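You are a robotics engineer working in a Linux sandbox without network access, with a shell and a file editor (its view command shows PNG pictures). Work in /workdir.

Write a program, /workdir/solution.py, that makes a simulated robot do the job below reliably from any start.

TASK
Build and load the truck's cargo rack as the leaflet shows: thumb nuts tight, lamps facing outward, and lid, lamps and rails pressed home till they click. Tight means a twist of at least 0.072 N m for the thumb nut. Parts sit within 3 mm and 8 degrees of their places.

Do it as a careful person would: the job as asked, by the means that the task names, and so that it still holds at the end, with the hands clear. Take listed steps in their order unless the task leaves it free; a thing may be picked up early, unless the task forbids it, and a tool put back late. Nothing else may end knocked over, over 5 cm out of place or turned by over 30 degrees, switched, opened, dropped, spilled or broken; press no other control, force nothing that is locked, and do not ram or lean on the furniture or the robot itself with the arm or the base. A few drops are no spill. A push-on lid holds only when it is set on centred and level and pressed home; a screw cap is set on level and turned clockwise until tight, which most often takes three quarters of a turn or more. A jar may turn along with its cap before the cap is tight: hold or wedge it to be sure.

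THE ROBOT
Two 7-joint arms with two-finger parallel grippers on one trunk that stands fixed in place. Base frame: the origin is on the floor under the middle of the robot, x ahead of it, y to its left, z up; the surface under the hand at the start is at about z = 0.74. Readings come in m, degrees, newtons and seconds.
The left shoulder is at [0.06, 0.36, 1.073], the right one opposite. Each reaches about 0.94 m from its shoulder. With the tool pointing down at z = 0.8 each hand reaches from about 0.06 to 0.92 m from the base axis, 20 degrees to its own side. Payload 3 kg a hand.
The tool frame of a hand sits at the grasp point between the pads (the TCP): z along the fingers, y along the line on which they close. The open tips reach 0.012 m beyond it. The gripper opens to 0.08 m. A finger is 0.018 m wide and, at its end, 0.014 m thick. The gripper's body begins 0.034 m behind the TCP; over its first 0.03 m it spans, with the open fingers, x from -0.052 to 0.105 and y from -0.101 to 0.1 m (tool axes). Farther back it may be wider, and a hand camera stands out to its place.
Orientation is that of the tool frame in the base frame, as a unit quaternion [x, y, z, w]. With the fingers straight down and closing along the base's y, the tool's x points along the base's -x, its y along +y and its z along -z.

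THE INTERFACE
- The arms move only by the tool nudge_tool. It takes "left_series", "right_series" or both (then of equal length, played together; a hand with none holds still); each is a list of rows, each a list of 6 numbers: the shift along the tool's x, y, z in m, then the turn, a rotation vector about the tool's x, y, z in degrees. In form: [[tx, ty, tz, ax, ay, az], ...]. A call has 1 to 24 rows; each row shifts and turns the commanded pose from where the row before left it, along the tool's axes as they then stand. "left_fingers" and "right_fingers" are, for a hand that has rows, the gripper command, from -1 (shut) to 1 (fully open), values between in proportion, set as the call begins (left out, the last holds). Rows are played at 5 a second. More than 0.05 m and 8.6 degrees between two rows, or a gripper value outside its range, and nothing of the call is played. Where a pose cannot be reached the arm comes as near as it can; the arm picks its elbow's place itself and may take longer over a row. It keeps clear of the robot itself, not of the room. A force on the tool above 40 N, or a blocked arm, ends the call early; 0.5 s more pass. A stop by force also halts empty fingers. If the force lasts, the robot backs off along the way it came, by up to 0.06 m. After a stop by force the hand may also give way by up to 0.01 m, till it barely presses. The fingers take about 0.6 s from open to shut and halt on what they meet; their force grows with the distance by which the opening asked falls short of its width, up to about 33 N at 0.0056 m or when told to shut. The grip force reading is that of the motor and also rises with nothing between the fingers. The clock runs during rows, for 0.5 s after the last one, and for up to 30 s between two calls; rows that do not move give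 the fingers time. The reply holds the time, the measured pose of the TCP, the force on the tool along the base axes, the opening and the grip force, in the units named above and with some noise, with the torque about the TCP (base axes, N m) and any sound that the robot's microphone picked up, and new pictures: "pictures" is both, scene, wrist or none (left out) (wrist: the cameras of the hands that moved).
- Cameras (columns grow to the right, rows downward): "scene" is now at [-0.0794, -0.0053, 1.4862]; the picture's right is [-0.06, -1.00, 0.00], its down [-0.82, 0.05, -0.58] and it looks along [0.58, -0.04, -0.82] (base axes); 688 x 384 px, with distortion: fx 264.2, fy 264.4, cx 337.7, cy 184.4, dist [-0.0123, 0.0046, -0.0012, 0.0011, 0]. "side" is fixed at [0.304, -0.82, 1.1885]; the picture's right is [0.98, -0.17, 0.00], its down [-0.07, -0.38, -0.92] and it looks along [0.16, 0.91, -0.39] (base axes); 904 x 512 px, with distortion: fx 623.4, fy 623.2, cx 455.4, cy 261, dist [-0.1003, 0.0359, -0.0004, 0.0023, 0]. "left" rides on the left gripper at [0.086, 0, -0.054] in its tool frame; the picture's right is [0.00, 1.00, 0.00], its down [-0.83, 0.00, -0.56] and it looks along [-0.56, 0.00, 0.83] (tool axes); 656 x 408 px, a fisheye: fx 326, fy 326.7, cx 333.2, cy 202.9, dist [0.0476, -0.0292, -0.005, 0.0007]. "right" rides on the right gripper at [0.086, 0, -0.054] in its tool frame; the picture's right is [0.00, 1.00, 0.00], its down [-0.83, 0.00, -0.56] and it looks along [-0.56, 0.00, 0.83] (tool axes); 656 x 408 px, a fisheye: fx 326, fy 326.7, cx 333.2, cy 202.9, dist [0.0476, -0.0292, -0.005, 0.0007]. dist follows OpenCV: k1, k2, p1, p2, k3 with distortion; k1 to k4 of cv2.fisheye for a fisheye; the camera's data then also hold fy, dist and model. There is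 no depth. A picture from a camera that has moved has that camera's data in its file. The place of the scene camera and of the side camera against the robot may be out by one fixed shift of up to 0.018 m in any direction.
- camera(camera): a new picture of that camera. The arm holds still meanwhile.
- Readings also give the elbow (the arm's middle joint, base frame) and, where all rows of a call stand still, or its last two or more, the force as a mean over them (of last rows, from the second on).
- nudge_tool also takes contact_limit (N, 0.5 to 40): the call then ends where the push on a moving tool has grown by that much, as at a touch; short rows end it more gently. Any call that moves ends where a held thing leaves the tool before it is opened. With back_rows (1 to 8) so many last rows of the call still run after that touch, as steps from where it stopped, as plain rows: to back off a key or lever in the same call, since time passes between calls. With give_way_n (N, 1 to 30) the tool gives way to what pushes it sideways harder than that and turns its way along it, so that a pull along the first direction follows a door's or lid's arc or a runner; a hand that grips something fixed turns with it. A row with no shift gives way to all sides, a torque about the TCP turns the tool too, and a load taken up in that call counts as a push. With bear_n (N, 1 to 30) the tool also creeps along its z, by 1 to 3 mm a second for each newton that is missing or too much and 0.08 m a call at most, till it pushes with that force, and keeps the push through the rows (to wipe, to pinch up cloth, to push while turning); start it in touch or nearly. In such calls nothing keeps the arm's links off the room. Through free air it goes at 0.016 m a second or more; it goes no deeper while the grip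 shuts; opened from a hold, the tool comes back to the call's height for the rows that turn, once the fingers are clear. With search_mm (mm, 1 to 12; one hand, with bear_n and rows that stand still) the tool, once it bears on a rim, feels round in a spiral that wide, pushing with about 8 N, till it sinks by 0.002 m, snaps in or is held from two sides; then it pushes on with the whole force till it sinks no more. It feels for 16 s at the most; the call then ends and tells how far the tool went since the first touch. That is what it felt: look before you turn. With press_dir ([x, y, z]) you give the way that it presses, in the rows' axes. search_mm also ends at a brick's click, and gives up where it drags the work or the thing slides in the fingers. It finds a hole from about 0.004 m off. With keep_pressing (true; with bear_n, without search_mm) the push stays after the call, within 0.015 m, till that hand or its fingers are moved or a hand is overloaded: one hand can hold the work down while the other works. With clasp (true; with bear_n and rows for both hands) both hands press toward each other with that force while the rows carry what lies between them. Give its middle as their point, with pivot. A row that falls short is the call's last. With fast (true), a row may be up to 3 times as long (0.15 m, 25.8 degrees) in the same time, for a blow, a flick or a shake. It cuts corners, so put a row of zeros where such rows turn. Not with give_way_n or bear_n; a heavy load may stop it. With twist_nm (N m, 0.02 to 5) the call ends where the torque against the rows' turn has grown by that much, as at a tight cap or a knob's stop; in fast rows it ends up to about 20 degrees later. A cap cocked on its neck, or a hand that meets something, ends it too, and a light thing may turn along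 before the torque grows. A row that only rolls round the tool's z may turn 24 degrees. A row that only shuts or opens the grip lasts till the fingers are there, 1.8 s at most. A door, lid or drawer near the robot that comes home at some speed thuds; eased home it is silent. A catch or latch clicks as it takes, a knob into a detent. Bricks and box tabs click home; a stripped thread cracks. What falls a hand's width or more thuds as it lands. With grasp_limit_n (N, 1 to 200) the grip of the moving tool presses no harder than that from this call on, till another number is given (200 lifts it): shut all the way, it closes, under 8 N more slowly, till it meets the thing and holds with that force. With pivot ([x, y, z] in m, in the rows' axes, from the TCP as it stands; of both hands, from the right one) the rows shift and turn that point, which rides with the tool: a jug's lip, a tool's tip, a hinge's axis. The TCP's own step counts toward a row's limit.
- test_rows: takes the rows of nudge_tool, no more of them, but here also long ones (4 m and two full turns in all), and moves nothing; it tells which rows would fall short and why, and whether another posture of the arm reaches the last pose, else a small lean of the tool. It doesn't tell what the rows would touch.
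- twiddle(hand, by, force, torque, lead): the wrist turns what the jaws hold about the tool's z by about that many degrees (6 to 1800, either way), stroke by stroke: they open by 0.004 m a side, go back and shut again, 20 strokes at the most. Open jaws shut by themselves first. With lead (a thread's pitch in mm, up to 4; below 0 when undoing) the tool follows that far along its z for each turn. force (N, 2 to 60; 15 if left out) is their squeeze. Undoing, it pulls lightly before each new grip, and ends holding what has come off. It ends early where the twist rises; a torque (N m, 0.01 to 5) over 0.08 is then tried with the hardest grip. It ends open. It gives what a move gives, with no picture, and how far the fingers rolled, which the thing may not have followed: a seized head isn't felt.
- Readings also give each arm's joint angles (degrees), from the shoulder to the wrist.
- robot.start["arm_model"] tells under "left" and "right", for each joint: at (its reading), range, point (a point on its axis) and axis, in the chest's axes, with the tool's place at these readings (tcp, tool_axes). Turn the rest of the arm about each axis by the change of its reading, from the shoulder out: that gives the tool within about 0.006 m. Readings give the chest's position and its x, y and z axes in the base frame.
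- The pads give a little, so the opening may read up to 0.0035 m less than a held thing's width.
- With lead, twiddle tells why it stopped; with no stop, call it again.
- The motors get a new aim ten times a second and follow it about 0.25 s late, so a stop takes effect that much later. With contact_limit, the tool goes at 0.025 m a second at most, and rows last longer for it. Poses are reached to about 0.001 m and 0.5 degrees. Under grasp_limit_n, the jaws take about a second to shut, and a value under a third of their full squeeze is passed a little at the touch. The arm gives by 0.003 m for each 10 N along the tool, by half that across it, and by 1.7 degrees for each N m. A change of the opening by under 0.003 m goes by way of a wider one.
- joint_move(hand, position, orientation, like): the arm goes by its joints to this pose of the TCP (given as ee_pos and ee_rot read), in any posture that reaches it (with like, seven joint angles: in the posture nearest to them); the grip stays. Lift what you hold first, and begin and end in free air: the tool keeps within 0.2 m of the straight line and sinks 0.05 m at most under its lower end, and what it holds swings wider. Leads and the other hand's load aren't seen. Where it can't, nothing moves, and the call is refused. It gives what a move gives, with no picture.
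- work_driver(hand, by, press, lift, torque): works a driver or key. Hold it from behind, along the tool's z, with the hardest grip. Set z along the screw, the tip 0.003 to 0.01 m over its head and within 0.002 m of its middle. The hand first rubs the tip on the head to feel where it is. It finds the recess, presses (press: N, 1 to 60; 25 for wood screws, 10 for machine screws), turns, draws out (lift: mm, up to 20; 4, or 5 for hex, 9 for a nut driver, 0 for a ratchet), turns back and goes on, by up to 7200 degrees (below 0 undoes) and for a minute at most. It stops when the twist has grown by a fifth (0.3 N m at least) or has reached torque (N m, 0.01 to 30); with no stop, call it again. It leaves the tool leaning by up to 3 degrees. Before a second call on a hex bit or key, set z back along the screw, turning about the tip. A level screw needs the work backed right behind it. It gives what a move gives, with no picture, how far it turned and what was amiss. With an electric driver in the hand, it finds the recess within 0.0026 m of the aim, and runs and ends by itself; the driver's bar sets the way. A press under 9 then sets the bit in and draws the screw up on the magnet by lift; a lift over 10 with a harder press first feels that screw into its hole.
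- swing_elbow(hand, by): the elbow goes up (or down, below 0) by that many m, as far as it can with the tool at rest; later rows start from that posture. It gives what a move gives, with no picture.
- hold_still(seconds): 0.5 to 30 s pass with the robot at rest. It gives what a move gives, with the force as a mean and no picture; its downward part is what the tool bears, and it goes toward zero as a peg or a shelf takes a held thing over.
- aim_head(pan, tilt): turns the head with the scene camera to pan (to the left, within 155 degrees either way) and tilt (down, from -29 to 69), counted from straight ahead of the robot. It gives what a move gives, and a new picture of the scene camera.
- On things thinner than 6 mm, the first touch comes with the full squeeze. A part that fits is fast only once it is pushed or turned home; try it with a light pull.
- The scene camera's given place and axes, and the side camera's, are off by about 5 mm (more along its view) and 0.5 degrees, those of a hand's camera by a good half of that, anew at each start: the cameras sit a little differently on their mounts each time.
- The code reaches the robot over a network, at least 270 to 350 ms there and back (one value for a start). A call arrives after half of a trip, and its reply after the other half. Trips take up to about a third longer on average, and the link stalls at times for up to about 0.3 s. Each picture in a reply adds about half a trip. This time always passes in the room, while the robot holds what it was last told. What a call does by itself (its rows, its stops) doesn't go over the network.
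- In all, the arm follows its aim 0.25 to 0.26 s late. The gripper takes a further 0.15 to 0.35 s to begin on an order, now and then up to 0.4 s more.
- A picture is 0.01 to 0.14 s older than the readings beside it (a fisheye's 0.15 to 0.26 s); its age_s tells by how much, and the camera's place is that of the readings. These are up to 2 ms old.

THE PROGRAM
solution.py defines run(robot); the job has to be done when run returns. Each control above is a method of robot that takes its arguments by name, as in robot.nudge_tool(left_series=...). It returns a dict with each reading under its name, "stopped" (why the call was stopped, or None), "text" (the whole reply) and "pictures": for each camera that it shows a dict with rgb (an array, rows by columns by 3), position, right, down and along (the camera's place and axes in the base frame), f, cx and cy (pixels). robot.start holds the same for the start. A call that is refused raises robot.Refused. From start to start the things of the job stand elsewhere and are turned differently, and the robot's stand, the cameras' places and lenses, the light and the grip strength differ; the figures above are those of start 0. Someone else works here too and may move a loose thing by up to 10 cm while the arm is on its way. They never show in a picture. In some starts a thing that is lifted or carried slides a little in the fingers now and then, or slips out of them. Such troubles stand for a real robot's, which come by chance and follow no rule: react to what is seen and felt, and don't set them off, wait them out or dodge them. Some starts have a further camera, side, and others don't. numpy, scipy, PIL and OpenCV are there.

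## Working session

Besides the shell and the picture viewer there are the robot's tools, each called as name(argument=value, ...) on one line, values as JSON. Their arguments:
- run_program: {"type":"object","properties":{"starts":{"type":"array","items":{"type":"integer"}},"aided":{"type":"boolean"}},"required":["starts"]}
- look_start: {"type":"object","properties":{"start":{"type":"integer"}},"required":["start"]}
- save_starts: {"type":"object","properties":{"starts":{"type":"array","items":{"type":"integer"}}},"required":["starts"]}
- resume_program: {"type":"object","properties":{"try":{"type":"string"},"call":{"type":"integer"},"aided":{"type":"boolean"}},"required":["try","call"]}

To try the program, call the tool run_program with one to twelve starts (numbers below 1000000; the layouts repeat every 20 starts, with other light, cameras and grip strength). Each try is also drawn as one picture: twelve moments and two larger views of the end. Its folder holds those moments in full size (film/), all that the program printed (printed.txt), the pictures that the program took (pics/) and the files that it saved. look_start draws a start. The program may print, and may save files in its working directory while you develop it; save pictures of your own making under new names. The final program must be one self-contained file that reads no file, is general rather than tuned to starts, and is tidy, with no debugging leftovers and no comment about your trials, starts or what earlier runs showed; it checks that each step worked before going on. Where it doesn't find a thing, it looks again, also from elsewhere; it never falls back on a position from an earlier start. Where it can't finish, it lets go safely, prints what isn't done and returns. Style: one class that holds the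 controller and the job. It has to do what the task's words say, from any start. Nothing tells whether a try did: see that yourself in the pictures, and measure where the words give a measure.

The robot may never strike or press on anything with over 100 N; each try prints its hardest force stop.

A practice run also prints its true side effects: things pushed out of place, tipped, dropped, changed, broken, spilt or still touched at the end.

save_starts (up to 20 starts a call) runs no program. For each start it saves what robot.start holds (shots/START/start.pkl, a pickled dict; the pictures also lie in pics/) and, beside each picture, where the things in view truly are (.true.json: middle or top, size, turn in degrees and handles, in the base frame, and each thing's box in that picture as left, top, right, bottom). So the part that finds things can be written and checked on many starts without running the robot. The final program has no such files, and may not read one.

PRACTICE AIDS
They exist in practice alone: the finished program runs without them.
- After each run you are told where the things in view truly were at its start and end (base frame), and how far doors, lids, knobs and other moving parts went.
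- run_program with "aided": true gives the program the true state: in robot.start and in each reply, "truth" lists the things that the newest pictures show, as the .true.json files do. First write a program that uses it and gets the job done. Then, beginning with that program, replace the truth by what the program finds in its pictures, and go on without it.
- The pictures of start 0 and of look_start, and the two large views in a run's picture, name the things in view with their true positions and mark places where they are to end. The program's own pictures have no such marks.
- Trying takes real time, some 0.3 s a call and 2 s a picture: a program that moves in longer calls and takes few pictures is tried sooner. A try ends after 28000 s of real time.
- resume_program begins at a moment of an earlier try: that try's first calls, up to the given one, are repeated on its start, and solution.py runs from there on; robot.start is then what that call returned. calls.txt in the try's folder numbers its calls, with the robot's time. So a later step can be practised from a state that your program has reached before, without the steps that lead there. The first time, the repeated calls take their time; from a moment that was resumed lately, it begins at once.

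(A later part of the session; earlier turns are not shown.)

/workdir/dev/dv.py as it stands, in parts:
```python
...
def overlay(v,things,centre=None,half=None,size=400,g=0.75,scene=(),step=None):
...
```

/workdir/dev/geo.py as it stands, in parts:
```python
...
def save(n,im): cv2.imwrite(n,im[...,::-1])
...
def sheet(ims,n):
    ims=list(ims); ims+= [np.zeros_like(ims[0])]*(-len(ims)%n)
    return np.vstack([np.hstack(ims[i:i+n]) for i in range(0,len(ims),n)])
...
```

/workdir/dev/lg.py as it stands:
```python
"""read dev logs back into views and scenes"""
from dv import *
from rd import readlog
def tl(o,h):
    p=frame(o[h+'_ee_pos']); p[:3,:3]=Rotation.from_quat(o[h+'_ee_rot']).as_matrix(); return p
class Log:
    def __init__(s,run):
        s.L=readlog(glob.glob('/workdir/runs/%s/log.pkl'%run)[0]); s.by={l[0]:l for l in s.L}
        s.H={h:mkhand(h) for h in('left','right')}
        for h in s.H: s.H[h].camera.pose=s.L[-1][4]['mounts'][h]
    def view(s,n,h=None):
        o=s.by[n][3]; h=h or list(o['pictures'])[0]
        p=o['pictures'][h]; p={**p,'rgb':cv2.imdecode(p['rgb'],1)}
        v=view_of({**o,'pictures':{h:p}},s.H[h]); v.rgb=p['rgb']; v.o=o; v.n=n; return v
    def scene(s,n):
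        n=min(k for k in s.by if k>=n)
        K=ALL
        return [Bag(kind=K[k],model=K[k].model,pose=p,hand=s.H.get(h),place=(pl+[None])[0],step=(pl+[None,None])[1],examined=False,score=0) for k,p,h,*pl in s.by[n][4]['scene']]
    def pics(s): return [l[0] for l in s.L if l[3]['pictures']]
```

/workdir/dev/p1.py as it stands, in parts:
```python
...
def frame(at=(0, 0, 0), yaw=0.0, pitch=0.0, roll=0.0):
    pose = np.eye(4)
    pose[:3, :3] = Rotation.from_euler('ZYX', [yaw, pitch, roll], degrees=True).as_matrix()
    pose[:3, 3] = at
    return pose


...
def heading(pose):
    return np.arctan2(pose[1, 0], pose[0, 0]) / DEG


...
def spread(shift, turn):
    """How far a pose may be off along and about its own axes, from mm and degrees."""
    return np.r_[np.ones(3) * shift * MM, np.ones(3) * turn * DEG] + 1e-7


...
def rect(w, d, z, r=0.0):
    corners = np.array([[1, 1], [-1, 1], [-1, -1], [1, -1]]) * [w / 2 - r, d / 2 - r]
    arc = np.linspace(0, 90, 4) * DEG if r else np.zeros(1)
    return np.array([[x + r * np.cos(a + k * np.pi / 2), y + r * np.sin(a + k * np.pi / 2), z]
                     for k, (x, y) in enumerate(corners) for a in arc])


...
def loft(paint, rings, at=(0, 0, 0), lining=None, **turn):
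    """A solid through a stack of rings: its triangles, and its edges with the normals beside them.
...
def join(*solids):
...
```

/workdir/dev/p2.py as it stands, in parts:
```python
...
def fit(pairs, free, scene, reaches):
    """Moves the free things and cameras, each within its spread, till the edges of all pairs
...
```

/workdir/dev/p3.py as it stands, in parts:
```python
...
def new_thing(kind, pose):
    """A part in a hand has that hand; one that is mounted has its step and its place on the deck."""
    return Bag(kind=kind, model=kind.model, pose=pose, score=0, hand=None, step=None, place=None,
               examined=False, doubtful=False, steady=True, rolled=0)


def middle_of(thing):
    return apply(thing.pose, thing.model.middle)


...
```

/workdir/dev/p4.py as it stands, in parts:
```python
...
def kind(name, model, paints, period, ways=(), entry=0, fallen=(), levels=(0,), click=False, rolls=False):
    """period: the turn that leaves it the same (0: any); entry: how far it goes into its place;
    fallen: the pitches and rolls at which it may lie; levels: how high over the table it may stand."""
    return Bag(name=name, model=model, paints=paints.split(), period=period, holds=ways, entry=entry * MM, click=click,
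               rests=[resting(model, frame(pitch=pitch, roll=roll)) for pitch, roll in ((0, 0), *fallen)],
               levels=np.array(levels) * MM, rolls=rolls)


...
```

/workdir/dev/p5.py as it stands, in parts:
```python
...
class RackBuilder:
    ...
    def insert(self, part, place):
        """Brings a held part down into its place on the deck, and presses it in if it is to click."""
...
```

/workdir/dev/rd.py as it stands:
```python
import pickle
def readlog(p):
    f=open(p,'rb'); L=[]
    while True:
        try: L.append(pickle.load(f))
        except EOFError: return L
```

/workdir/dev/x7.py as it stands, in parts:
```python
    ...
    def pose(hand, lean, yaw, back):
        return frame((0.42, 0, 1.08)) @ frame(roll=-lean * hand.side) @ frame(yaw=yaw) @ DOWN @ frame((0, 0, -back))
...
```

```bash
cd /workdir/dev; python3 sm.py -q '020_start67' '020_start69' '020_start72' | sed 's/ELBOW:[0-9.]* ELBOW:[0-9.]* \[[^]]*\]//g' | cut -c1-260
```

```text
== 020_start67
 22 ladder l c9 L0.78 C0.77 G-1.3 DROP:sand ladder 0.4126 [0.539 0.196 0.865] THUD !!28 dropped on purpose D0.61 
      41 EXAMINE sand ladder [0.563 0.179 0.759] [0.594 563 181 761 -0.344 -0.01 0.939]
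 44 ladder l c23 TILT20 WAY:alone unsteady to [0.696 0.344 0.758] 20.12 w 30.1 [15.1 0.01 6.51] L0.72 C0.76 G-0.7
      54 EXAMINE sand ladder [0.695 0.345 0.761] [0.747 696 344 744 0.01 0.01 1]
 93 blue   l c0 L0.55 C0.52 G-0.1 D0.50 H0.22 @0.1,0.3,-0.1 @-0.0,-0.1,-0.1 D0.50 C0.27
105 green  l c2 L0.68 C0.65 G0.4 DROP:green can 0.7664 [0.576 0.199 0.865] !!111 dropped on purpose D0.61 
      124 EXAMINE green can [0.485 0.234 0.749] [0.502 484 235 749 0.02 -1 0.00] [0.442 484 235 749 -0.03 1 -0.01] [0.238 481 234 759 0.988 -0.07 0.141]
130 green  l c11 TILT90 WAY:relay steady to [0.758 0.354 0.74] 0 w 34.2 [0.00 -6.3 9.67] L0.49 C0.56 G0.4 H0.57 G-0.3
      148 EXAMINE green can [0.758 0.354 0.763] [0.612 759 354 764 0.01 -0.00 1] [0.291 758 355 759 0.999 0.01 -0.05] [0.285 759 354 760 -0.999 0.01 0.04]
151 green  l c2 WAY:alone steady to [0.585 0.144 0.754] 0.047 w 34.2 [-0.00 -0.00 37] L0.68 C0.64 G0.2 !!155 stopped in row 12 (left hand): the held thing left the tool; D0.61
      167 EXAMINE green can [0.823 0.254 0.749] [0.538 822 254 749 -0.03 0.999 -0.01] [0.468 823 254 749 0.04 -0.999 0.01] [0.292 815 256 765 -0.08 0.133 0.988]
170 green  l c69 TILT90 lean15>15 WAY:alone steady to [0.643 0.317 0.748] 90 w 46 [3.67 13.8 23] L0.58 C0.53 G-5.7 !!173 the fingers did not get the green can D0.59
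      185 EXAMINE green can [0.823 0.253 0.75] [0.525 823 253 750 -0.02 1 -0.01] [0.452 823 253 750 0.05 -0.999 0.00] [0.284 815 255 759 0.98 -0.188 0.07]
      199 EXAMINE red can [0.758 0.354 0.763] [0.619 757 355 764 0.01 -0.00 1] [0.323 754 358 759 0.991 0.00 -0.135] [0.311 753 360 760 -1 -0.01 0.01]
202 green  l c125 TILT90 WAY:alone steady to [0.633 0.315 0.748] 90 w 34.2 [-0.00 4.5 23] L0.54 C0.60 !!204 the hand met something short of the green can D0.58
      216 EXAMINE green can [0.823 0.253 0.75] [0.536 823 253 749 -0.03 1 -0.01] [0.462 823 253 750 0.04 -0.999 -0.00] [0.306 817 255 755 0.984 -0.176 0.02]
219 green  l c124 TILT90 WAY:alone steady to [0.665 0.268 0.748] 90 w 34.2 [-0.00 4.5 23] L0.55 C0.52 !!222 the hand met something short of the green can D0.60
      234 EXAMINE green can [0.823 0.253 0.749] [0.538 823 253 749 -0.03 1 -0.01] [0.471 823 253 750 0.04 -0.999 -0.00] [0.309 815 256 757 0.989 -0.148 0.03]
237 green  l c129 TILT90 lean15>15 WAY:alone steady to [0.665 0.271 0.748] 90 w 34.2 [-0.00 6.42 -0.838] L0.50 C0.53 G-0.1
      247 EXAMINE green can [0.665 0.294 0.748] [0.564 665 294 749 -0.01 1 -0.01] [0.476 666 294 749 0.01 -1 -0.00] [0.277 667 293 758 0.994 -0.108 -0.00]
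252 green  r c14 TILT90 WAY:relay steady to [0.575 -0.225 0.74] 0 w 34.2 [-0.00 6.3 9.67] L0.52 C0.55 G0.6 H0.63 G-0.3 
      271 EXAMINE green can [0.575 -0.225 0.763] [0.546 577 -223 764 0.01 -0.02 1] [0.22 576 -219 757 -0.999 0.04 -0.02] 
302 box    l c1 L0.45 C0.48 G0.0 D0.48 H0.29 @-1.1,-0.6,1.0 @-0.6,-0.8,0.9 D0.54 C0.28(-1.3,0.4,-3.5,0.4) 
329 chest  r c9 L0.48 C0.31 G-1.0 DROP:tool chest 0.6084 [0.669 -0.05 0.865] !!335 dropped on purpose D0.53
      347 EXAMINE tool chest [0.688 -0.01 0.75] [0.514 687 -11.2 750 -0.01 -0.00 -1] [0.472 690 -11.4 752 -1 -0.00 0.01] [0.399 688 -11.2 754 -0.01 0.00 1] 
352 chest  l c87 TILT180 lean0>24 WAY:alone unsteady to [0.668 0.295 0.764] 156 w 43.6 [-0.06 -0.04 1.94] L0.56 C0.55 G-0.1(1.7,1.4,2.5) 
      363 EXAMINE tool chest [0.668 0.29 0.752] [0.533 669 289 750 0.02 -0.01 -1] [0.516 669 287 752 -1 0.00 0.00] [0.439 669 289 754 -0.02 -0.01 1]
366 chest  l c67 TILT179 lean45>45 WAY:alone unsteady to [0.668 0.304 0.762] 90 w 21.8 [0.114 23.7 5.48] L0.59 C0.58 G-0.4
      376 EXAMINE tool chest [0.668 0.291 0.762] [0.395 671 294 763 -0.03 -1 0.00] [0.393 671 294 763 0.01 1 -0.00]
379 chest  l c48 TILT90 WAY:alone unsteady to [0.668 0.304 0.762] 89.84 w 21.8 [-0.348 -13.8 13.1] L0.41 C0.16 G-0.3
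      389 EXAMINE tool chest [0.668 0.291 0.762] [0.411 667 291 763 0.00 1 -0.00] [0.393 667 291 763 -0.01 -1 -0.00]
394 chest  r c15 TILT90 WAY:relay steady to [0.524 -0.18 0.74] 0 w 21.8 [0.00 28.8 13.1] L0.41 C0.22 G-0.7 H0.01 G-0.1
      412 EXAMINE tool chest [0.524 -0.18 0.753] [0.485 524 -180 750 -0.00 -0.00 -1] [0.48 524 -180 750 -0.00 -0.00 -1] [0.469 524 -180 754 0.02 -0.00 1]
415 chest  r c69 TILT180 lean45>45 WAY:alone unsteady to [0.515 -0.189 0.762] 90 w 21.8 [-0.07 22.6 -2.61] L0.59 C0.59 G-0.9 
      426 EXAMINE tool chest [0.524 -0.18 0.762] [0.391 522 -183 762 0.00 1 -0.02] [0.315 522 -180 762 0.00 1 -0.02]
431 chest  l c15 TILT90 WAY:relay steady to [0.668 0.291 0.74] 0 w 21.7 [0.00 28.8 10.8] L0.36 C0.24 G-0.6 H0.41 G-0.5
      449 EXAMINE tool chest [0.668 0.291 0.753] [0.532 667 287 754 -0.01 -0.00 1] [0.527 666 287 750 0.01 -0.01 -1] [0.465 665 285 752 -1 -0.00 0.01]
477 bottle r c0 L0.56 C0.58 G-0.3(2.2,0.2,-0.1) D0.47 H0.38 SLID0.44(-1.3,-0.1,2.7) @-0.4,-0.0,-0.9 @-0.5,0.5,-0.9 D0.51 C0.44
501 lamp   r c3 L0.61 C0.58 G-1.5 DROP:lamp -0.1072 [0.743 -0.158 0.855] !!507 dropped on purpose D0.55
      519 EXAMINE lamp [0.744 -0.158 0.758] [0.576 743 -157 758 0.01 -0.00 1]
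546 lamp   r c2 L0.55 C0.57 G-1.5 D0.52 H0.44 @-0.4,-0.0,0.4* POP D0.60 C0.53 PRESS:lamp D0.56
575 rail   l c6 L0.49 C0.52(2.4,-0.3,4.5,0.1) G0.4 DROP:rail -0.009784 [0.756 0.05 0.864] !!581 dropped on purpose D0.54
      593 EXAMINE rail [0.784 0.07 0.745] [0.486 783 69.6 745 -0.00 -1 0.00] [0.483 783 69.6 745 0.00 1 0.00]
596 rail   l c138 TILT90 WAY:alone unsteady to [0.658 0.281 0.744] 89.95 w 21.4 [-0.02 -10 26] L0.47 C0.44 !!598 the hand met something short of the rail D0.56
      611 EXAMINE rail [0.784 0.07 0.745] [0.528 783 69.4 745 0.00 1 -0.03]
614 rail   l c136 TILT90 WAY:alone steady to [0.655 0.278 0.744] 90 w 21.4 [50.5 9.32 26] L0.52 C0.49 !!616 the hand met something short of the rail D0.56
      628 EXAMINE rail [0.784 0.07 0.745] [0.478 783 69.4 746 0.01 1 -0.01] [0.476 783 69.4 746 0.01 1 -0.01]
631 rail   l c139 TILT90 WAY:alone steady to [0.655 0.278 0.744] 90 w 36.7 [75.7 9.32 18.3] L0.55 C0.51 !!633 the hand met something short of the rail D0.56 
      646 EXAMINE rail [0.784 0.07 0.744] [0.501 784 69.6 744 -0.01 1 -0.02]
649 rail   l c140 TILT90 WAY:alone steady to [0.655 0.278 0.744] 90 w 21.4 [25.2 9.32 26] L0.45 C0.45 !!651 the hand met something short of the rail D0.56 
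      664 EXAMINE rail [0.784 0.07 0.745] [0.513 784 69.2 745 0.00 1 -0.02]
667 rail   l c143 TILT90 lean15>15 WAY:alone steady to [0.655 0.278 0.744] 90 w 21.4 [-22.5 11.2 26] L0.44 C0.41 !!669 the hand met something short of the rail GIVEUP:rail
== 020_start69
 34 nut    l c4 L0.73 C0.70 G-1.1 DROP:thumb nut 0.6803 [0.538 0.05 0.865] THUD !!40 dropped on purpose D0.59
      52 EXAMINE thumb nut [0.505 0.01 0.769] [0.444 507 9.23 769 0.589 -0.175 -0.789] [0.367 504 8.77 765 -0.594 -0.06 0.802] [0.348 505 8 762 -0.168 0.253 0.953]
 55 nut    l c80 TILT142 lean0>52 WAY:alone unsteady to [0.561 0.198 0.751] 90 w 21.82 [-12.8 -0.06 7.83] L0.47 C0.46 G-1.1
      67 EXAMINE thumb nut [0.569 0.198 0.751] [0.643 569 201 751 -1 -0.00 -0.00] [0.452 571 202 750 -0.722 -0.05 0.69] [0.43 570 201 752 0.129 0.04 -0.991]
 72 nut    r c33 TILT90 lean15>0 WAY:relay steady to [0.665 0.03 0.74] 0 w 21.97 [-3.71 0.01 0.474] L0.64 C0.54 G-1.4 !!76 stopped in row 7 (left hand): the held thing left the tool;  D0.67
      88 EXAMINE thumb nut [0.513 0.207 0.748] [0.636 513 208 748 0.01 -0.01 -1]
 93 nut    r c21 TILT180 WAY:relay steady to [0.665 0.03 0.74] 0 w 21.97 [-0.00 0.01 3.25] L0.65 C0.50 G-0.9 H0.31 G-0.9  !!106 the hand fell short of its goal  !!108 the hand fell short of its goal  !!110 the hand fell short of its goal  !!112 the hand fell s
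150 blue   l c1 L0.63 C0.58 G-0.1 D0.62 H0.26 @-0.4,-0.4,-0.0 @-0.2,-0.2,-0.0 D0.62 C0.32(-1.0,0.5,1.2,-4.2) 
177 red c  r c2 THUD L0.66 C0.62 G0.3 DROP:red can 0.06923 [0.418 -0.229 0.865] THUD !!183 dropped on purpose D0.62
      195 EXAMINE red can [0.361 -0.12 0.749] [0.573 361 -120 749 -0.01 1 -0.02] [0.485 361 -119 749 0.02 -1 -0.02] [0.217 361 -123 755 0.997 0.06 0.05] 
      200 EXAMINE gas bottle [0.479 0.306 0.752] [0.226 481 305 753 -1 0.00 -0.03] [0.225 537 330 804 0.899 0.331 0.286] [0.209 532 292 758 -0.927 0.02 0.374]
      204 EXAMINE gas bottle [0.432 -0.131 0.864] [-0.12 327 -116 768 -0.218 0.846 0.487] [-0.281 456 -120 777 0.02 -0.00 1]
      207 EXAMINE gas bottle [0.49 -0.09 0.74] [-0.04 497 6.77 770 0.949 0.07 0.308] [-0.176 457 -120 779 0.02 -0.03 0.999]
      211 EXAMINE gas bottle [0.586 0.304 0.756] [0.254 587 306 761 -0.388 -0.892 0.233] [0.232 589 305 754 -0.998 -0.00 -0.06]
      214 EXAMINE gas bottle [0.585 0.402 0.761] [0.231 583 407 757 -0.988 0.00 0.153] [0.225 588 330 756 -0.989 -0.01 0.146] [0.223 516 365 770 -0.402 -0.813 0.421]
      217 EXAMINE gas bottle [0.478 0.4 0.769] [0.273 483 406 753 -1 0.00 0.00] [0.258 479 406 756 0.987 -0.159 -0.01]
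223 red c  l c11 TILT90 WAY:relay steady to [0.638 0.105 0.74] 0 w 34.2 [-0.00 11.3 9.67] L0.54 C0.49 G-0.4 H0.25 G-0.2
      241 EXAMINE red can [0.638 0.105 0.763] [0.591 638 104 763 0.00 0.00 1] [0.297 636 105 759 0.994 0.03 -0.106] [0.285 634 107 760 -0.999 -0.03 0.02] 
259 box    r c1 L0.45 C0.52 G0.0 D0.48 H0.23 SLID0.32(-0.8,0.0,3.4) @-0.7,-0.0,0.6 @-0.3,0.1,0.3 D0.54 C0.30 
297 exting r c5 lean15>15 L0.59 C0.59 G-0.8 DROP:extinguisher 0.5136 [0.405 -0.195 0.865] !!303 dropped on purpose D0.60
      315 EXAMINE gas bottle [0.479 0.306 0.751] [0.317 566 375 762 -0.136 0.652 -0.746] [0.201 527 291 757 -0.983 -0.01 -0.182]
      319 EXAMINE gas bottle [0.459 -0.163 0.865] [-0.188 457 -121 778 -0.00 0.06 0.998] 
      323 EXAMINE gas bottle [0.49 -0.09 0.74] [0.08 457 -61.9 770 0.795 0.592 -0.128] [-0.141 457 -121 778 -0.00 -0.02 1] 
      328 EXAMINE gas bottle [0.586 0.303 0.757] [0.245 588 305 756 -0.991 0.02 0.131] [0.237 571 327 795 -0.865 -0.502 0.01] [0.224 543 291 755 -0.981 -0.03 0.191]
      331 EXAMINE gas bottle [0.588 0.4 0.758] [0.234 526 357 770 -0.77 0.634 0.07] [0.234 590 330 756 -0.992 0.00 -0.125] [0.232 584 407 756 -0.993 0.00 0.118]
      334 EXAMINE extinguisher [0.349 -0.267 0.747] [0.637 349 -266 747 -0.987 -0.16 -0.00] 
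362 exting l c28 TILT90 lean15>0 WAY:relay steady to [0.641 0.102 0.74] 0 w 13.93 [-7.75 0.00 3.45] L0.67 C0.64(0.2,0.0,0.1,-4.2) G-1.2 H0.48  G-0.8  
      383 EXAMINE extinguisher [0.641 0.102 0.763] [0.591 641 102 763 -0.00 0.00 1]
398 bottle l c59 TILT138 lean15>33 WAY:alone unsteady to [0.624 0.09 0.752] 90 w 25.42 [-7.82 -0.01 8.5] L0.30 C0.21 G-25.3 !!401 the fingers did not get the gas bottle D0.61
      413 EXAMINE gas bottle [0.585 0.303 0.758] [0.268 584 310 764 -0.116 0.984 -0.138] [0.258 575 291 756 -0.996 -0.02 0.09] [0.218 590 310 751 -0.97 -0.02 -0.242]
      416 EXAMINE gas bottle [0.641 0.102 0.763] [0.04 736 20.8 800 -0.313 0.686 0.657] 
      421 EXAMINE gas bottle [0.49 -0.09 0.74] [0.03 458 -61 776 -0.955 0.0969 0.279] [-0.131 456 -121 778 -0.00 -0.04 0.999] 
      426 EXAMINE gas bottle [0.478 0.4 0.769] [0.262 479 406 757 -0.221 0.974 0.05] [0.249 488 411 753 -1 -0.00 0.01]
      429 EXAMINE gas bottle [0.588 0.4 0.757] [0.238 579 412 752 -0.998 0.00 0.07] [0.229 530 367 753 -0.99 0.142 0.03] [0.212 590 378 757 -0.993 -0.00 -0.119] !!429 no gas bottle is in sight D0.57
      441 EXAMINE gas bottle [0.587 0.306 0.755] [0.251 574 293 759 -0.98 -0.02 0.196] [0.233 547 290 759 -0.324 0.915 -0.241] [0.216 590 333 751 -0.938 0.03 -0.346] 
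      445 EXAMINE gas bottle [0.641 0.102 0.763] [0.03 740 35.1 805 0.612 -0.603 0.512] 
      450 EXAMINE gas bottle [0.49 -0.09 0.74] [0.131 462 -49.4 770 0.05 -0.987 0.151] [-0.141 457 -121 777 0.01 -0.03 1] 
      455 EXAMINE gas bottle [0.588 0.402 0.756] [0.242 520 364 760 -0.06 0.984 0.168] [0.234 590 329 755 -0.999 0.00 -0.04] [0.228 579 411 751 -0.999 0.00 0.05] 
      459 EXAMINE gas bottle [0.478 0.295 0.761] [0.267 474 305 758 0.298 0.943 0.147] [0.25 481 302 761 -0.962 0.03 -0.273] !!459 no gas bottle is in sight D0.60
      471 EXAMINE gas bottle [0.479 0.306 0.751] [0.247 482 304 755 -1 0.00 0.00] [0.226 546 379 776 0.613 -0.556 -0.562] [0.207 533 291 755 -0.993 0.02 0.113]
      474 EXAMINE gas bottle [0.641 0.102 0.763] [0.04 736 14.2 794 -0.416 -0.665 -0.62] 
      479 EXAMINE gas bottle [0.49 -0.09 0.74] [0 457 -52.8 771 -0.928 -0.334 0.164] [-0.146 457 -121 778 0.00 -0.05 0.999] 
      484 EXAMINE gas bottle [0.586 0.303 0.758] [0.246 573 293 758 -0.959 0.03 -0.282] [0.242 588 305 756 -0.994 0.01 0.112] [0.231 573 324 789 -0.281 0.96 -0.02]
      487 EXAMINE gas bottle [0.478 0.4 0.768] [0.264 483 406 753 -1 0.00 0.00] [0.258 479 405 756 0.241 -0.97 -0.01] [0.202 489 414 761 0.276 0.01 -0.961]
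      490 EXAMINE gas bottle [0.588 0.401 0.757] [0.23 584 407 756 -0.993 0.00 0.12] [0.224 519 364 775 -0.07 -0.99 0.122] [0.22 589 337 754 -0.989 0.01 0.144] !!490 no gas bottle is in sight D0.56
      502 EXAMINE gas bottle [0.586 0.304 0.756] [0.26 584 309 764 0.689 0.724 -0.02] [0.245 579 303 761 -0.951 0.01 0.31] [0.201 587 300 761 -0.128 -0.146 0.981]
      505 EXAMINE gas bottle [0.641 0.102 0.763] [0.04 739 14.4 795 -0.731 0.193 -0.654] 
      510 EXAMINE gas bottle [0.49 -0.09 0.74] [-0.126 456 -121 777 0.02 -0.04 0.999]  
      516 EXAMINE gas bottle [0.588 0.402 0.757] [0.241 591 330 755 -0.995 0.00 -0.102] [0.239 530 363 760 0.645 0.763 0.03] [0.236 579 413 757 -0.984 -0.01 -0.176]
      519 EXAMINE gas bottle [0.478 0.4 0.768] [0.252 488 411 753 -1 -0.00 0.01] [0.252 477 405 756 -0.798 -0.603 0.02] !!519 no gas bottle is in sight D0.60
      531 EXAMINE gas bottle [0.588 0.306 0.754] [0.264 587 307 762 0.536 0.82 0.202] [0.233 588 305 755 -0.997 0.01 0.07]
      534 EXAMINE gas bottle [0.641 0.102 0.763] [0.03 738 39.9 806 -0.546 -0.392 0.741] 
      539 EXAMINE gas bottle [0.49 -0.09 0.74] [0 458 -60.7 774 0.976 0.171 -0.136] [-0.126 457 -121 778 0.01 -0.03 1]  
      545 EXAMINE gas bottle [0.588 0.401 0.757] [0.236 526 357 761 -0.878 0.464 -0.112] [0.23 579 412 751 -0.998 0.00 0.06] [0.223 589 330 757 -0.961 -0.01 -0.275]
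      548 EXAMINE gas bottle [0.479 0.403 0.759] [0.26 479 406 756 -0.543 0.835 0.09] [0.249 488 411 752 -1 -0.00 0.00] [0.207 488 414 763 0.279 -0.03 -0.96] !!548 no gas bottle is in sight GIVEUP:gas bottle 
554 lamp   r c3 L0.58 C0.58 G-1.2 D0.48 H0.53 SLID0.59(0.1,-0.6,-0.4) @0.3,-0.3,0.4* D0.57 C0.44 
580 lamp   r c3 L0.61 C0.60 G-1.5 DROP:lamp 0.7182 [0.51 -0.245 0.865] THUD !!586 dropped on purpose D0.59 
      599 EXAMINE lamp [0.418 -0.225 0.748] [0.429 418 -224 749 0.07 -0.941 0.331] [0.427 418 -224 749 0.07 -0.943 0.325] [-0.191 471 -201 776 -0.08 0.04 0.996]
602 lamp   r c85 TILT72 lean45>27 WAY:alone steady to [0.638 0.102 0.74] 0 w 13.8 [-0.1 -4.02 28.5] L0.52 C0.49 !!604 the hand met something short of the lamp D0.59 
      617 EXAMINE lamp [0.418 -0.225 0.748] [0.432 418 -224 749 0.07 -0.945 0.321] [0.432 418 -224 749 0.07 -0.945 0.32] [0.236 419 -223 744 -0.988 -0.137 -0.07]
620 lamp   r c90 TILT72 lean15>57 WAY:alone steady to [0.431 -0.336 0.74] 0 w 13.8 [-0.1 -5.57 20.8] L0.47 C0.48 !!622 the hand met something short of the lamp D0.58(-2.1,0.7,-0.4) 
      635 EXAMINE lamp [0.418 -0.225 0.748] [0.422 418 -224 750 0.07 -0.948 0.311] [0.417 418 -224 750 0.07 -0.948 0.31] [0.253 418 -225 749 -0.137 0.96 0.243]
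639 lamp   l c94 TILT72 lean45>27 WAY:alone steady to [0.641 0.105 0.74] 0 w 13.8 [-0.1 -5.3 24.6] L0.54 C0.50 !!641 the hand met something short of the lamp D0.60 
      655 EXAMINE lamp [0.418 -0.225 0.748] [0.453 418 -224 749 0.07 -0.945 0.321] [0.452 418 -224 749 0.07 -0.945 0.32] [0.261 418 -224 748 -0.148 0.958 0.245]
659 lamp   l c96 TILT72 lean15>57 WAY:alone steady to [0.641 0.105 0.74] 0 w 13.8 [-0.1 -5.57 20.8] L0.53 C0.56 !!661 the hand met something short of the lamp D0.53 
      675 EXAMINE lamp [0.418 -0.225 0.748] [0.454 418 -224 749 0.07 -0.947 0.314] [0.452 418 -224 749 0.07 -0.946 0.316] [0.265 418 -224 748 -0.151 0.959 0.241]
678 lamp   r c106 TILT72 lean15>57 WAY:alone steady to [0.434 -0.333 0.74] 0 w 13.8 [-0.1 -2.96 34.3] L0.53 C0.51 !!680 the hand met something short of the lamp GIVEUP:lamp 
686 lamp   r c101 TILT72 lean60>12 WAY:alone steady to [0.438 -0.198 0.754] 0.1186 w 13.8 [0.218 -10.8 31.3] L0.59 C0.57 !!688 the hand met something short of the lamp D0.59
700 lamp   l c14 L0.65 C0.66 G-1.5 D0.57 H0.49 SLID0.55(0.4,0.4,-0.9) @-1.4,-0.4,0.2* POP D0.60 C0.55 PRESS:lamp  D0.60
718 rail   r c0 L0.44(2.1,0.2,-0.1) C0.56(-0.2,-0.1,8.0,0.1) G0.1 D0.49 H0.40 SLID0.50(0.4,-0.0,-6.0) @-0.2,0.4,-1.0* D0.56 C0.40
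730 rail   r c18 L0.44 C0.50 G0.3 D0.51 H0.41 SLID0.47(0.1,-0.0,-4.8) @-0.9,0.2,-0.6* D0.60 C0.41(-2.0,-0.2,3.1,-0.0)
== 020_start72
 34 nut    l c4 L0.73 C0.70 G-1.1 DROP:thumb nut 0.1191 [0.61 0.172 0.865] THUD !!40 dropped on purpose D0.71
      52 EXAMINE thumb nut [0.619 0.369 0.751] [0.441 618 370 752 -1 0.00 0.00] [0.342 617 370 752 -0.892 -0.01 0.451] [0.313 617 369 751 0.02 -0.102 -0.995]
 57 nut    r c36 TILT90 lean15>0 WAY:relay steady to [0.701 -0.144 0.74] 0 w 21.97 [-3.71 0.01 0.474] L0.47 C0.39 !!59 the hand met something short of the thumb nut D0.70  
      73 EXAMINE thumb nut [0.619 0.368 0.752] [0.435 618 370 751 -1 -0.00 -0.01] [0.348 618 369 749 -0.801 -0.126 0.585] [0.319 617 368 750 0.09 -0.02 -0.996] 
 77 nut    l c44 TILT90 lean30>8 WAY:alone steady to [0.597 0.216 0.745] 52 w 21.97 [-4.69 0.01 12.2] L0.48 C0.41 !!79 the hand met something short of the thumb nut D0.70 
      92 EXAMINE thumb nut [0.619 0.369 0.752] [0.446 619 370 751 0.175 -0.985 -0.01] [0.36 619 369 749 -0.991 -0.01 -0.133] [0.338 618 370 750 -0.794 -0.1 0.6] 
 96 nut    l c45 TILT90 lean0>38 WAY:alone steady to [0.432 -0.08 0.745] 52 w 21.97 [-9 0.01 8.02] L0.46 C0.37 !!98 the hand met something short of the thumb nut D0.71  
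      112 EXAMINE thumb nut [0.619 0.369 0.751] [0.418 618 370 751 -1 -0.00 0.01] [0.331 617 369 752 -0.227 0.06 -0.972] [0.299 617 372 751 0.179 -0.396 0.901] 
116 nut    l c55 TILT90 WAY:alone steady to [0.605 0.224 0.751] 90 w 16.05 [-3 0.01 8.03] L0.43 C0.34 !!118 the hand met something short of the thumb nut D0.70  
      132 EXAMINE thumb nut [0.619 0.369 0.751] [0.444 618 370 750 -1 -0.00 0.01] [0.371 616 370 750 -0.843 0.108 0.527] [0.355 617 366 748 -0.307 -0.248 -0.919]
135 nut    l c59 TILT90 lean15>23 WAY:alone steady to [0.597 0.216 0.745] 52 w 21.97 [-7.93 0.01 17.9] L0.47 C0.43 !!137 the hand met something short of the thumb nut GIVEUP:thumb nut 
143 nut    l c67 TILT90 lean30>30 WAY:alone steady to [0.613 0.216 0.751] 90 w 16.05 [-7.71 4.46 7.97] L0.42 C0.44 !!145 the hand met something short of the thumb nut D0.72
157 nut    r c4 L0.68 C0.58 G-21.7 !!160 the fingers did not get the thumb nut D0.71
      172 EXAMINE thumb nut [0.413 -0.02 0.748] [0.612 413 -17.3 748 -0.02 0.03 0.999] [0.6 413 -17.1 754 0.03 -0.04 -0.999] [0.502 413 -19.4 752 -0.938 -0.00 -0.348]
189 blue   l c1 L0.64 C0.57 G-0.2 D0.58 H0.25 @0.0,1.6,-9.5 @0.6,1.6,-9.8 D0.57 H0.24 @0.2,-0.5,0.0 @0.1,-0.5,-0.1 D0.63 C0.32 
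218 red c  l c1 L0.67 C0.67 G0.1(-0.4,-2.3,0.3) DROP:red can 0.5326 [0.636 0.14 0.865] !!224 dropped on purpose D0.65
      236 EXAMINE red can [0.69 0.338 0.749] [0.61 689 339 749 -0.01 -1 0.00] [0.505 689 338 749 0.01 1 0.01]
239 red c  l c34 TILT90 lean15>75 WAY:alone steady to [0.446 -0.00 0.74] 0 w 34.42 [0.109 -6.42 38.9] L0.65 C0.62 G0.3
      249 EXAMINE red can [0.446 -0.00 0.763] [0.634 446 -3.29 764 0.01 0.00 1] [0.313 446 0.193 757 0.99 0.00 -0.14] [0.305 446 2.88 759 -1 -0.01 0.00]
264 box    l c1 L0.49 C0.54 G0.3(1.0,0.1,-2.8) D0.48 H0.30 @-1.0,0.3,0.6 @-1.0,0.2,0.5 D0.57 C0.28(-1.1,-0.1,-2.5,-1.3)
302 exting r c1 L0.58 C0.55 G-1.2 DROP:extinguisher -0.03493 [0.458 -0.195 0.862] THUD !!308 dropped on purpose D0.62
      320 EXAMINE extinguisher [0.459 -0.195 0.764] [0.501 459 -195 764 -0.00 -0.00 1]
347 lamp   r c3 L0.65 C0.58 G-1.5 D0.49 H0.51 @1.7,-1.0,-0.5* POP D0.60 C0.55 PRESS:lamp D0.60
376 lamp   r c3 L0.56 C0.53 G-1.6 DROP:lamp -0.2925 [0.539 -0.206 0.837] !!382 dropped on purpose D0.62
      394 EXAMINE lamp [0.522 -0.198 0.746] [0.559 522 -197 747 -0.999 0.00 -0.04] [0.3 521 -197 747 0.03 0.999 0.04]
404 lamp   r c21 TILT90 WAY:relay steady to [0.557 -0.08 0.754] 0.09634 w 9.5 [-6 0.00 3] L0.59 C0.55 G-0.2 H0.39 G-1.4  D0.53 H0.42 @-0.0,-0.2,-0.3* D0.60 C0.51
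440 rail   l c2 L0.45 C0.52(0.8,-0.3,7.9,-0.0) G0.2 D0.46 H0.39 SLID0.45(2.3,-0.1,-5.3) @2.6,-0.8,-0.6* D0.53 C0.48(-0.5,-0.1,2.2,0.0) 
```

```bash
cd /workdir/runs/020_start69; awk '/^9[0-9] /,/^113 /' trace.txt | cut -c1-330
```

```text
90 t0/934 test_ left=8 | every row is in reach
91 t0/935 test_ right=4 | every row is in reach
92 t0/936 test_ right=8 | every row is in reach
      ## PART thumb nut right 20.81 [0.513 0.208 0.756] [180 0 0]
      ## way relay steady to [0.665 0.03 0.74] 0 w 21.97 [-0.00 0.01 3.25]
93 t395/940 nudge left=13 fast=True picture=wrist fingers=-0.2 -> [513.3,208.1,863.8] F[0.05,0.13,0.36] M[0.0,-0.03,0.0] w32.5 q3,7=[15,-67]
      ## look 0.6492 [-0.06 0.01 0.609 -0.08 -0.459 0.00]
94 t397/942 nudge left=5 picture=wrist -> [512.6,207.6,813.8] F[0.0,0.09,-0.35] M[-0.01,-0.01,-0.02] w32.5 q3,7=[13,-64]
      ## check 0.4955 [-0.403 0.09 -0.08 -0.00 -0.06 0.05] thumb nut
95 t404/947 nudge left=24 contact=3 -> [513.4,207.1,752.4] F[0.6,-0.4,0.5] M[0.01,0.01,0.0] w32.2 q3,7=[8,-60] | stopped in row 24 (left hand): CONTACT
96 t405/948 nudge left=2 fingers=-1.0 -> [513.4,207.1,752.4] F[0.01,0.11,0.02] M[0.0,-0.03,0.01] w21.1 q3,7=[8,-60]
      ## grip -0.8658 [0.419 -0.594 0.623 -0.164 -0.05 0.05]
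97 t408/952 nudge left=7 picture=wrist -> [512.5,207.0,864.1] F[-0.28,-0.11,-0.23] M[-0.01,-0.03,-0.02] w21.1 q3,7=[17,-67]
      ## held 0.3058 [-1.43 0.05 -0.263 0.09 -0.619 -0.00] 0.196 [0.211 -0.551 1.25]
98 t411/956 nudge left=12 fast=True -> [409.3,6.8,969.5] F[0.5,0.5,-0.4] M[0.01,0.01,-0.06] w21.1 q3,7=[31,-70]
99 t416/963 nudge right=18 fast=True fingers=-0.2 -> [409.5,-41.9,968.7] F[-0.1,0.5,0.3] M[-0.01,-0.01,0.02] w31.5 q3,7=[-100,-126]
100 t420/968 nudge right=15 contact=3 -> [409.1,-7.5,969.5] F[-1.1,-1.0,0.5] M[-0.03,-0.03,0.02] w31.5 q3,7=[-99,-126]
101 t422/970 nudge right=2 fingers=-1.0 -> [408.8,-7.1,969.4] F[-0.24,0.15,0.11] M[0.05,0.02,0.04] w20.9 q3,7=[-99,-126]
      ## grip -0.9 [-0.08 -1.59 0.763 0.335 -0.09 0.06]
102 t423/972 nudge left=2 fingers=-0.2 -> [409.2,7.0,969.4] F[-0.01,-0.2,0.07] M[-0.01,-0.03,0.03] w32.2 q3,7=[31,-71]
103 t425/974 nudge left=4 -> [408.2,78.2,969.3] F[-0.8,0.1,0.7] M[0.0,0.02,0.0] w32.2 q3,7=[26,-70]
104 t429/979 nudge left=15 fast=True -> [459.0,449.7,1299.1] F[0.9,0.5,0.8] M[-0.01,0.0,0.01] w32.2 q3,7=[18,-20]
      ## elbow 0.3062
105 t432/983 swing hand=right by=0.3 -> [409.0,-7.3,969.6] F[-0.2,-0.4,0.6] M[0.05,0.02,0.0] w20.9 q3,7=[-104,-166]
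      ## elbow 0.1595 [-0.1 -0.2 -0.00 -0.115 -0.115 -0.00]
106 t436/988 nudge right=14 fast=True -> [660.5,25.1,865.8] F[-0.7,0.5,-0.5] M[-0.02,-0.03,0.01] w20.9 q3,7=[-90,-69] | right hand out of reach, approached as far as the arm can: row 10 (row 10: joint 1 at its end (1 is at the shoulder); short by 0.005 m and 2.0 degrees)
      ## SETBACK the hand fell short of its goal
      ## elbow 0.1794
107 t437/990 swing hand=right by=0.3 -> [659.8,25.1,865.9] F[-0.4,0.2,-0.7] M[-0.01,0.01,-0.01] w20.9 q3,7=[-92,-70] | right hand out of reach, approached as far as the arm can: row 1
      ## elbow 0.1804 [-0.488 0.504 -0.09 -0.09 -0.211 0.00]
108 t438/992 nudge right=16 fast=True -> [659.0,26.5,865.6] F[0.1,0.0,0.0] M[0.02,0.02,-0.01] w20.9 q3,7=[-92,-67] | right hand out of reach, approached as far as the arm can: row 2 (row 2: joint 1 at its end (1 is at the shoulder); short by 0.014 m and 6.0 degrees)
      ## SETBACK the hand fell short of its goal
      ## elbow 0.1808
109 t440/993 swing hand=right by=0.3 -> [659.1,26.4,865.5] F[0.7,0.5,-0.2] M[0.0,0.01,0.0] w20.9 q3,7=[-92,-67] | right hand out of reach, approached as far as the arm can: row 1
      ## elbow 0.1808 [0.144 -0.01 0.0959 -0.00 0.00 -0.00]
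110 t441/995 nudge right=16 fast=True -> [657.6,28.0,865.5] F[0.0,-0.6,-0.5] M[-0.02,0.03,-0.01] w20.9 q3,7=[-92,-64] | right hand out of reach, approached as far as the arm can: row 2 (row 2: joint 1 at its end (1 is at the shoulder); short by 0.013 m and 6.0 degrees)
      ## SETBACK the hand fell short of its goal
      ## elbow 0.1816
111 t442/996 swing hand=right by=0.3 -> [657.7,28.0,865.4] F[-0.6,-0.6,0.3] M[0.01,0.0,0.0] w20.9 q3,7=[-92,-64] | right hand out of reach, approached as far as the arm can: row 1
      ## elbow 0.1816 [0.07 -0.08 0.0981 0.00 -0.00 -0.00]
112 t444/998 nudge right=16 fast=True -> [651.4,33.0,865.2] F[0.2,-0.1,-0.7] M[0.0,0.0,-0.02] w20.9 q3,7=[-87,-57] | right hand out of reach, approached as far as the arm can: row 2 (row 2: joint 1 at its end (1 is at the shoulder); short by 0.008 m and 3.0 degrees)
      ## SETBACK the hand fell short of its goal
      ## GIVEUP thumb nut
      ## elbow 0.1852
113 t445/1000 swing hand=right by=0.3 -> [651.0,33.2,865.7] F[0.1,0.1,0.3] M[0.03,-0.01,0.03] w20.9 q3,7=[-93,-57] | right hand out of reach, approached as far as the arm can: row 1
```

```bash
cd /workdir/dev; export OMP_NUM_THREADS=1 OPENBLAS_NUM_THREADS=1; cat > /tmp/a.py <<'E'
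import sys; sys.path.insert(0,'/workdir/dev')
from lg import *
ims=[]
for run,n in (('020_start78',204),('020_start67',347),('020_start67',412),('019_start75',228)):
    L=Log(run); sc=L.scene(n+1); t=[t for t in sc if t.kind.name=='tool chest'][0]
    for k in [k for k in L.pics() if k<=n][-3:]:
        v=L.view(k); ims.append(overlay(v,[],centre=middle_of(t),half=0.032,size=400))
save('/workdir/v/x.png',sheet(ims,3))
E
python3 /tmp/a.py
```

```text
(no output)
```

View /workdir/v/x.png

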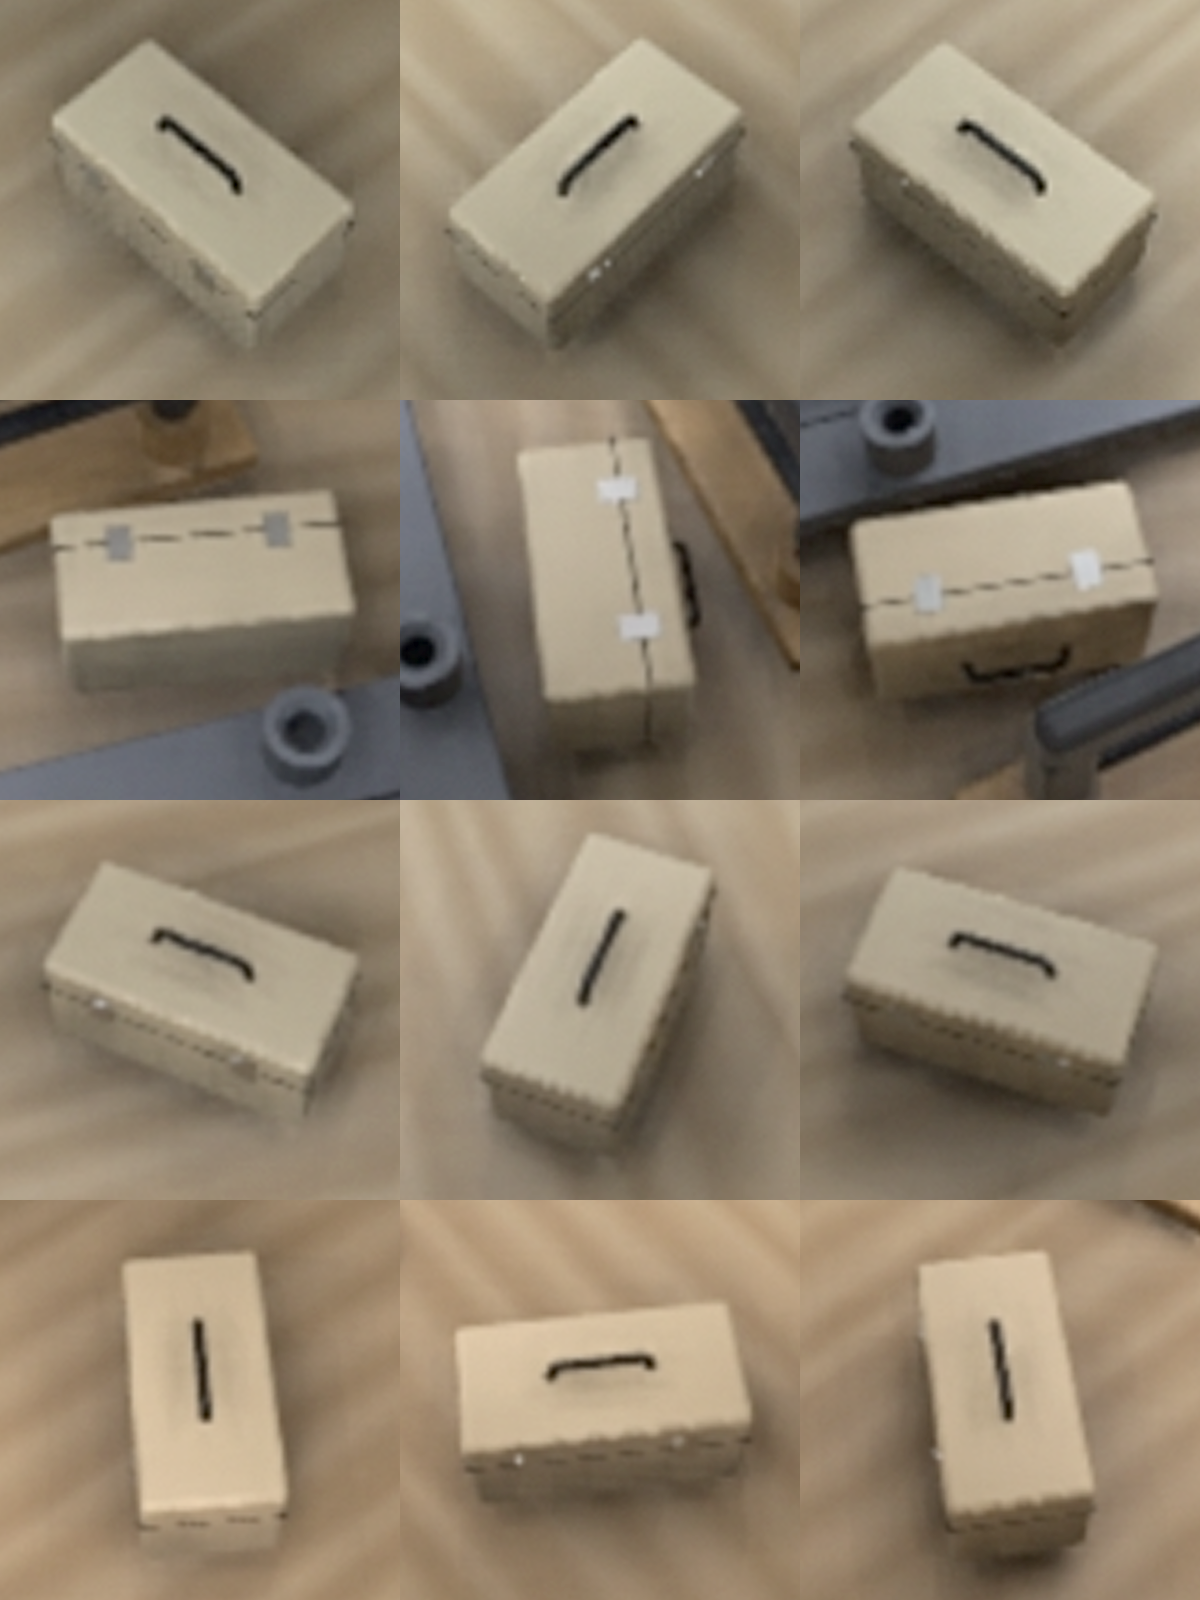

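```bash
cd /workdir/dev; grep -l "ex_" *.py; cat tset.py | head -60
```

```text
exl.py
tset.py
"""collect examine events into /tmp/ex_*.pkl"""
from lg import *
import re
def holders(L):
    V=[L.view(n,h) for n in range(1,7) for h in('left','right')]; sc=L.scene(8); table=sc[0].pose[2,3]; cells,_=table_top(V,table); out=[]
    for nm in('sand ladder','rail'):
        a,b=[t.pose for t in sc if t.kind.name==nm]; out.append((nm,frame(np.r_[(a+b)[:2,3]/2,table],heading(a))))
    K=HOLDERS['lamp']; p=discover(K,3,V,sc,cells,K.rests[0],spread((5,5,0),(0,0,15)))[0].pose
    return out+[('lamp',p)],cells
for run in [r for a in sys.argv[1:] for r in sorted(glob.glob('/workdir/runs/'+a))]:
    name=run.split('/')[-1]; L=Log(name); lines=open(run+'/trace.txt').read().split('\n'); seen=[]; H,cells=holders(L); n=0
    for l in lines:
        if l[:1].isdigit(): n=int(l.split()[0])
        if '## examine' in l:
            kind_=l.split('examine ')[1].split(' [')[0]; pt=np.array([float(x) for x in l.split('[')[1].split(']')[0].split()])
            if any(k==kind_ and norm(p[:2]-pt[:2])<0.02 for k,p in seen): continue
            seen.append((kind_,pt)); ns=[m for m in L.pics() if m<=n][-3:]
            if n-ns[0]>6: continue
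            V=[L.view(m) for m in ns]; tr=[t for m in ns for t in L.by[m][3].get('truth',[])]
            tr=[t for t in tr if MODELS.get(t['name']) is KINDS[kind_].model and norm(np.array(t['centre'][:2])-pt[:2])<0.08]
            tr=min(tr,key=lambda t:norm(np.array(t['centre'][:2])-pt[:2])) if tr else None
            for v in V: del v.o
            sc=[(k,p,pl,st) for k,p,h,pl,st in L.by[n][4]['scene']]
            pickle.dump(dict(kind=kind_,point=pt,views=V,scene=sc,holders=H,cells=cells,truth=tr,line=l),open('/tmp/ex_%s_%03d.pkl'%(name,n),'wb'))
            print(name,n,kind_,tr and (tr['centre'],tr['foot_top_z']),l.split(']',1)[1][:45])
```

```bash
cd /workdir/dev; export OMP_NUM_THREADS=1 OPENBLAS_NUM_THREADS=1; cat > /tmp/a.py <<'E'
import sys; sys.path.insert(0,'/workdir/dev')
from lg import *
L=Log('020_start69'); V=[L.view(n) for n in L.pics() if 197<n<218 and not 201<n<208]; table=L.L[-1][4]['table']
def tray(w,d,h,wall=2.5,r=8,floor=2): return join(loft('yellow',[rect(w,d,0,r),rect(w,d,h,r),rect(w-2*wall,d-2*wall,h,r-wall),rect(w-2*wall,d-2*wall,floor,r-wall)]))
best=[]
for w,d,h in product((146,150,154,158),(126,130,134),(14,18,22,26)):
    k=kind('tray',tray(w,d,h),'yellow',180); t=new_thing(k,frame((0.533,0.353,table),90))
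    sh=fit([(v,t) for v in V[::2]],[(t,spread((8,8,0),(0,0,5)))],[],(14,8,5,3,2)); best.append((sh,w,d,h,t))
best.sort(key=lambda b:-b[0])
for b in best[:6]: print(b[:4],b[4].pose[:3,3],heading(b[4].pose))
t=best[0][4]
L2=Log('020_start72')
save('/workdir/v/x.png',sheet([overlay(v,[t],size=656,step=0.003) for v in V[:4]]+[gam(L2.view(n).rgb,0.75) for n in (52,58)],2))
E
python3 /tmp/a.py
```

```text
(np.float64(0.38896516998292896), 150, 134, 26) [0.53 0.36 0.74] 89.9528159462045
(np.float64(0.3213536505557598), 150, 130, 26) [0.53 0.36 0.74] 90.05192109846004
(np.float64(0.3173211205082913), 146, 134, 26) [0.53 0.35 0.74] 89.88770064729094
(np.float64(0.29023223288194855), 150, 126, 26) [0.54 0.36 0.74] 90.06223793621402
(np.float64(0.2565175786952682), 146, 130, 26) [0.53 0.35 0.74] 90.10197544317755
(np.float64(0.25598896817245054), 158, 134, 26) [0.53 0.35 0.74] 89.93792765393006
```

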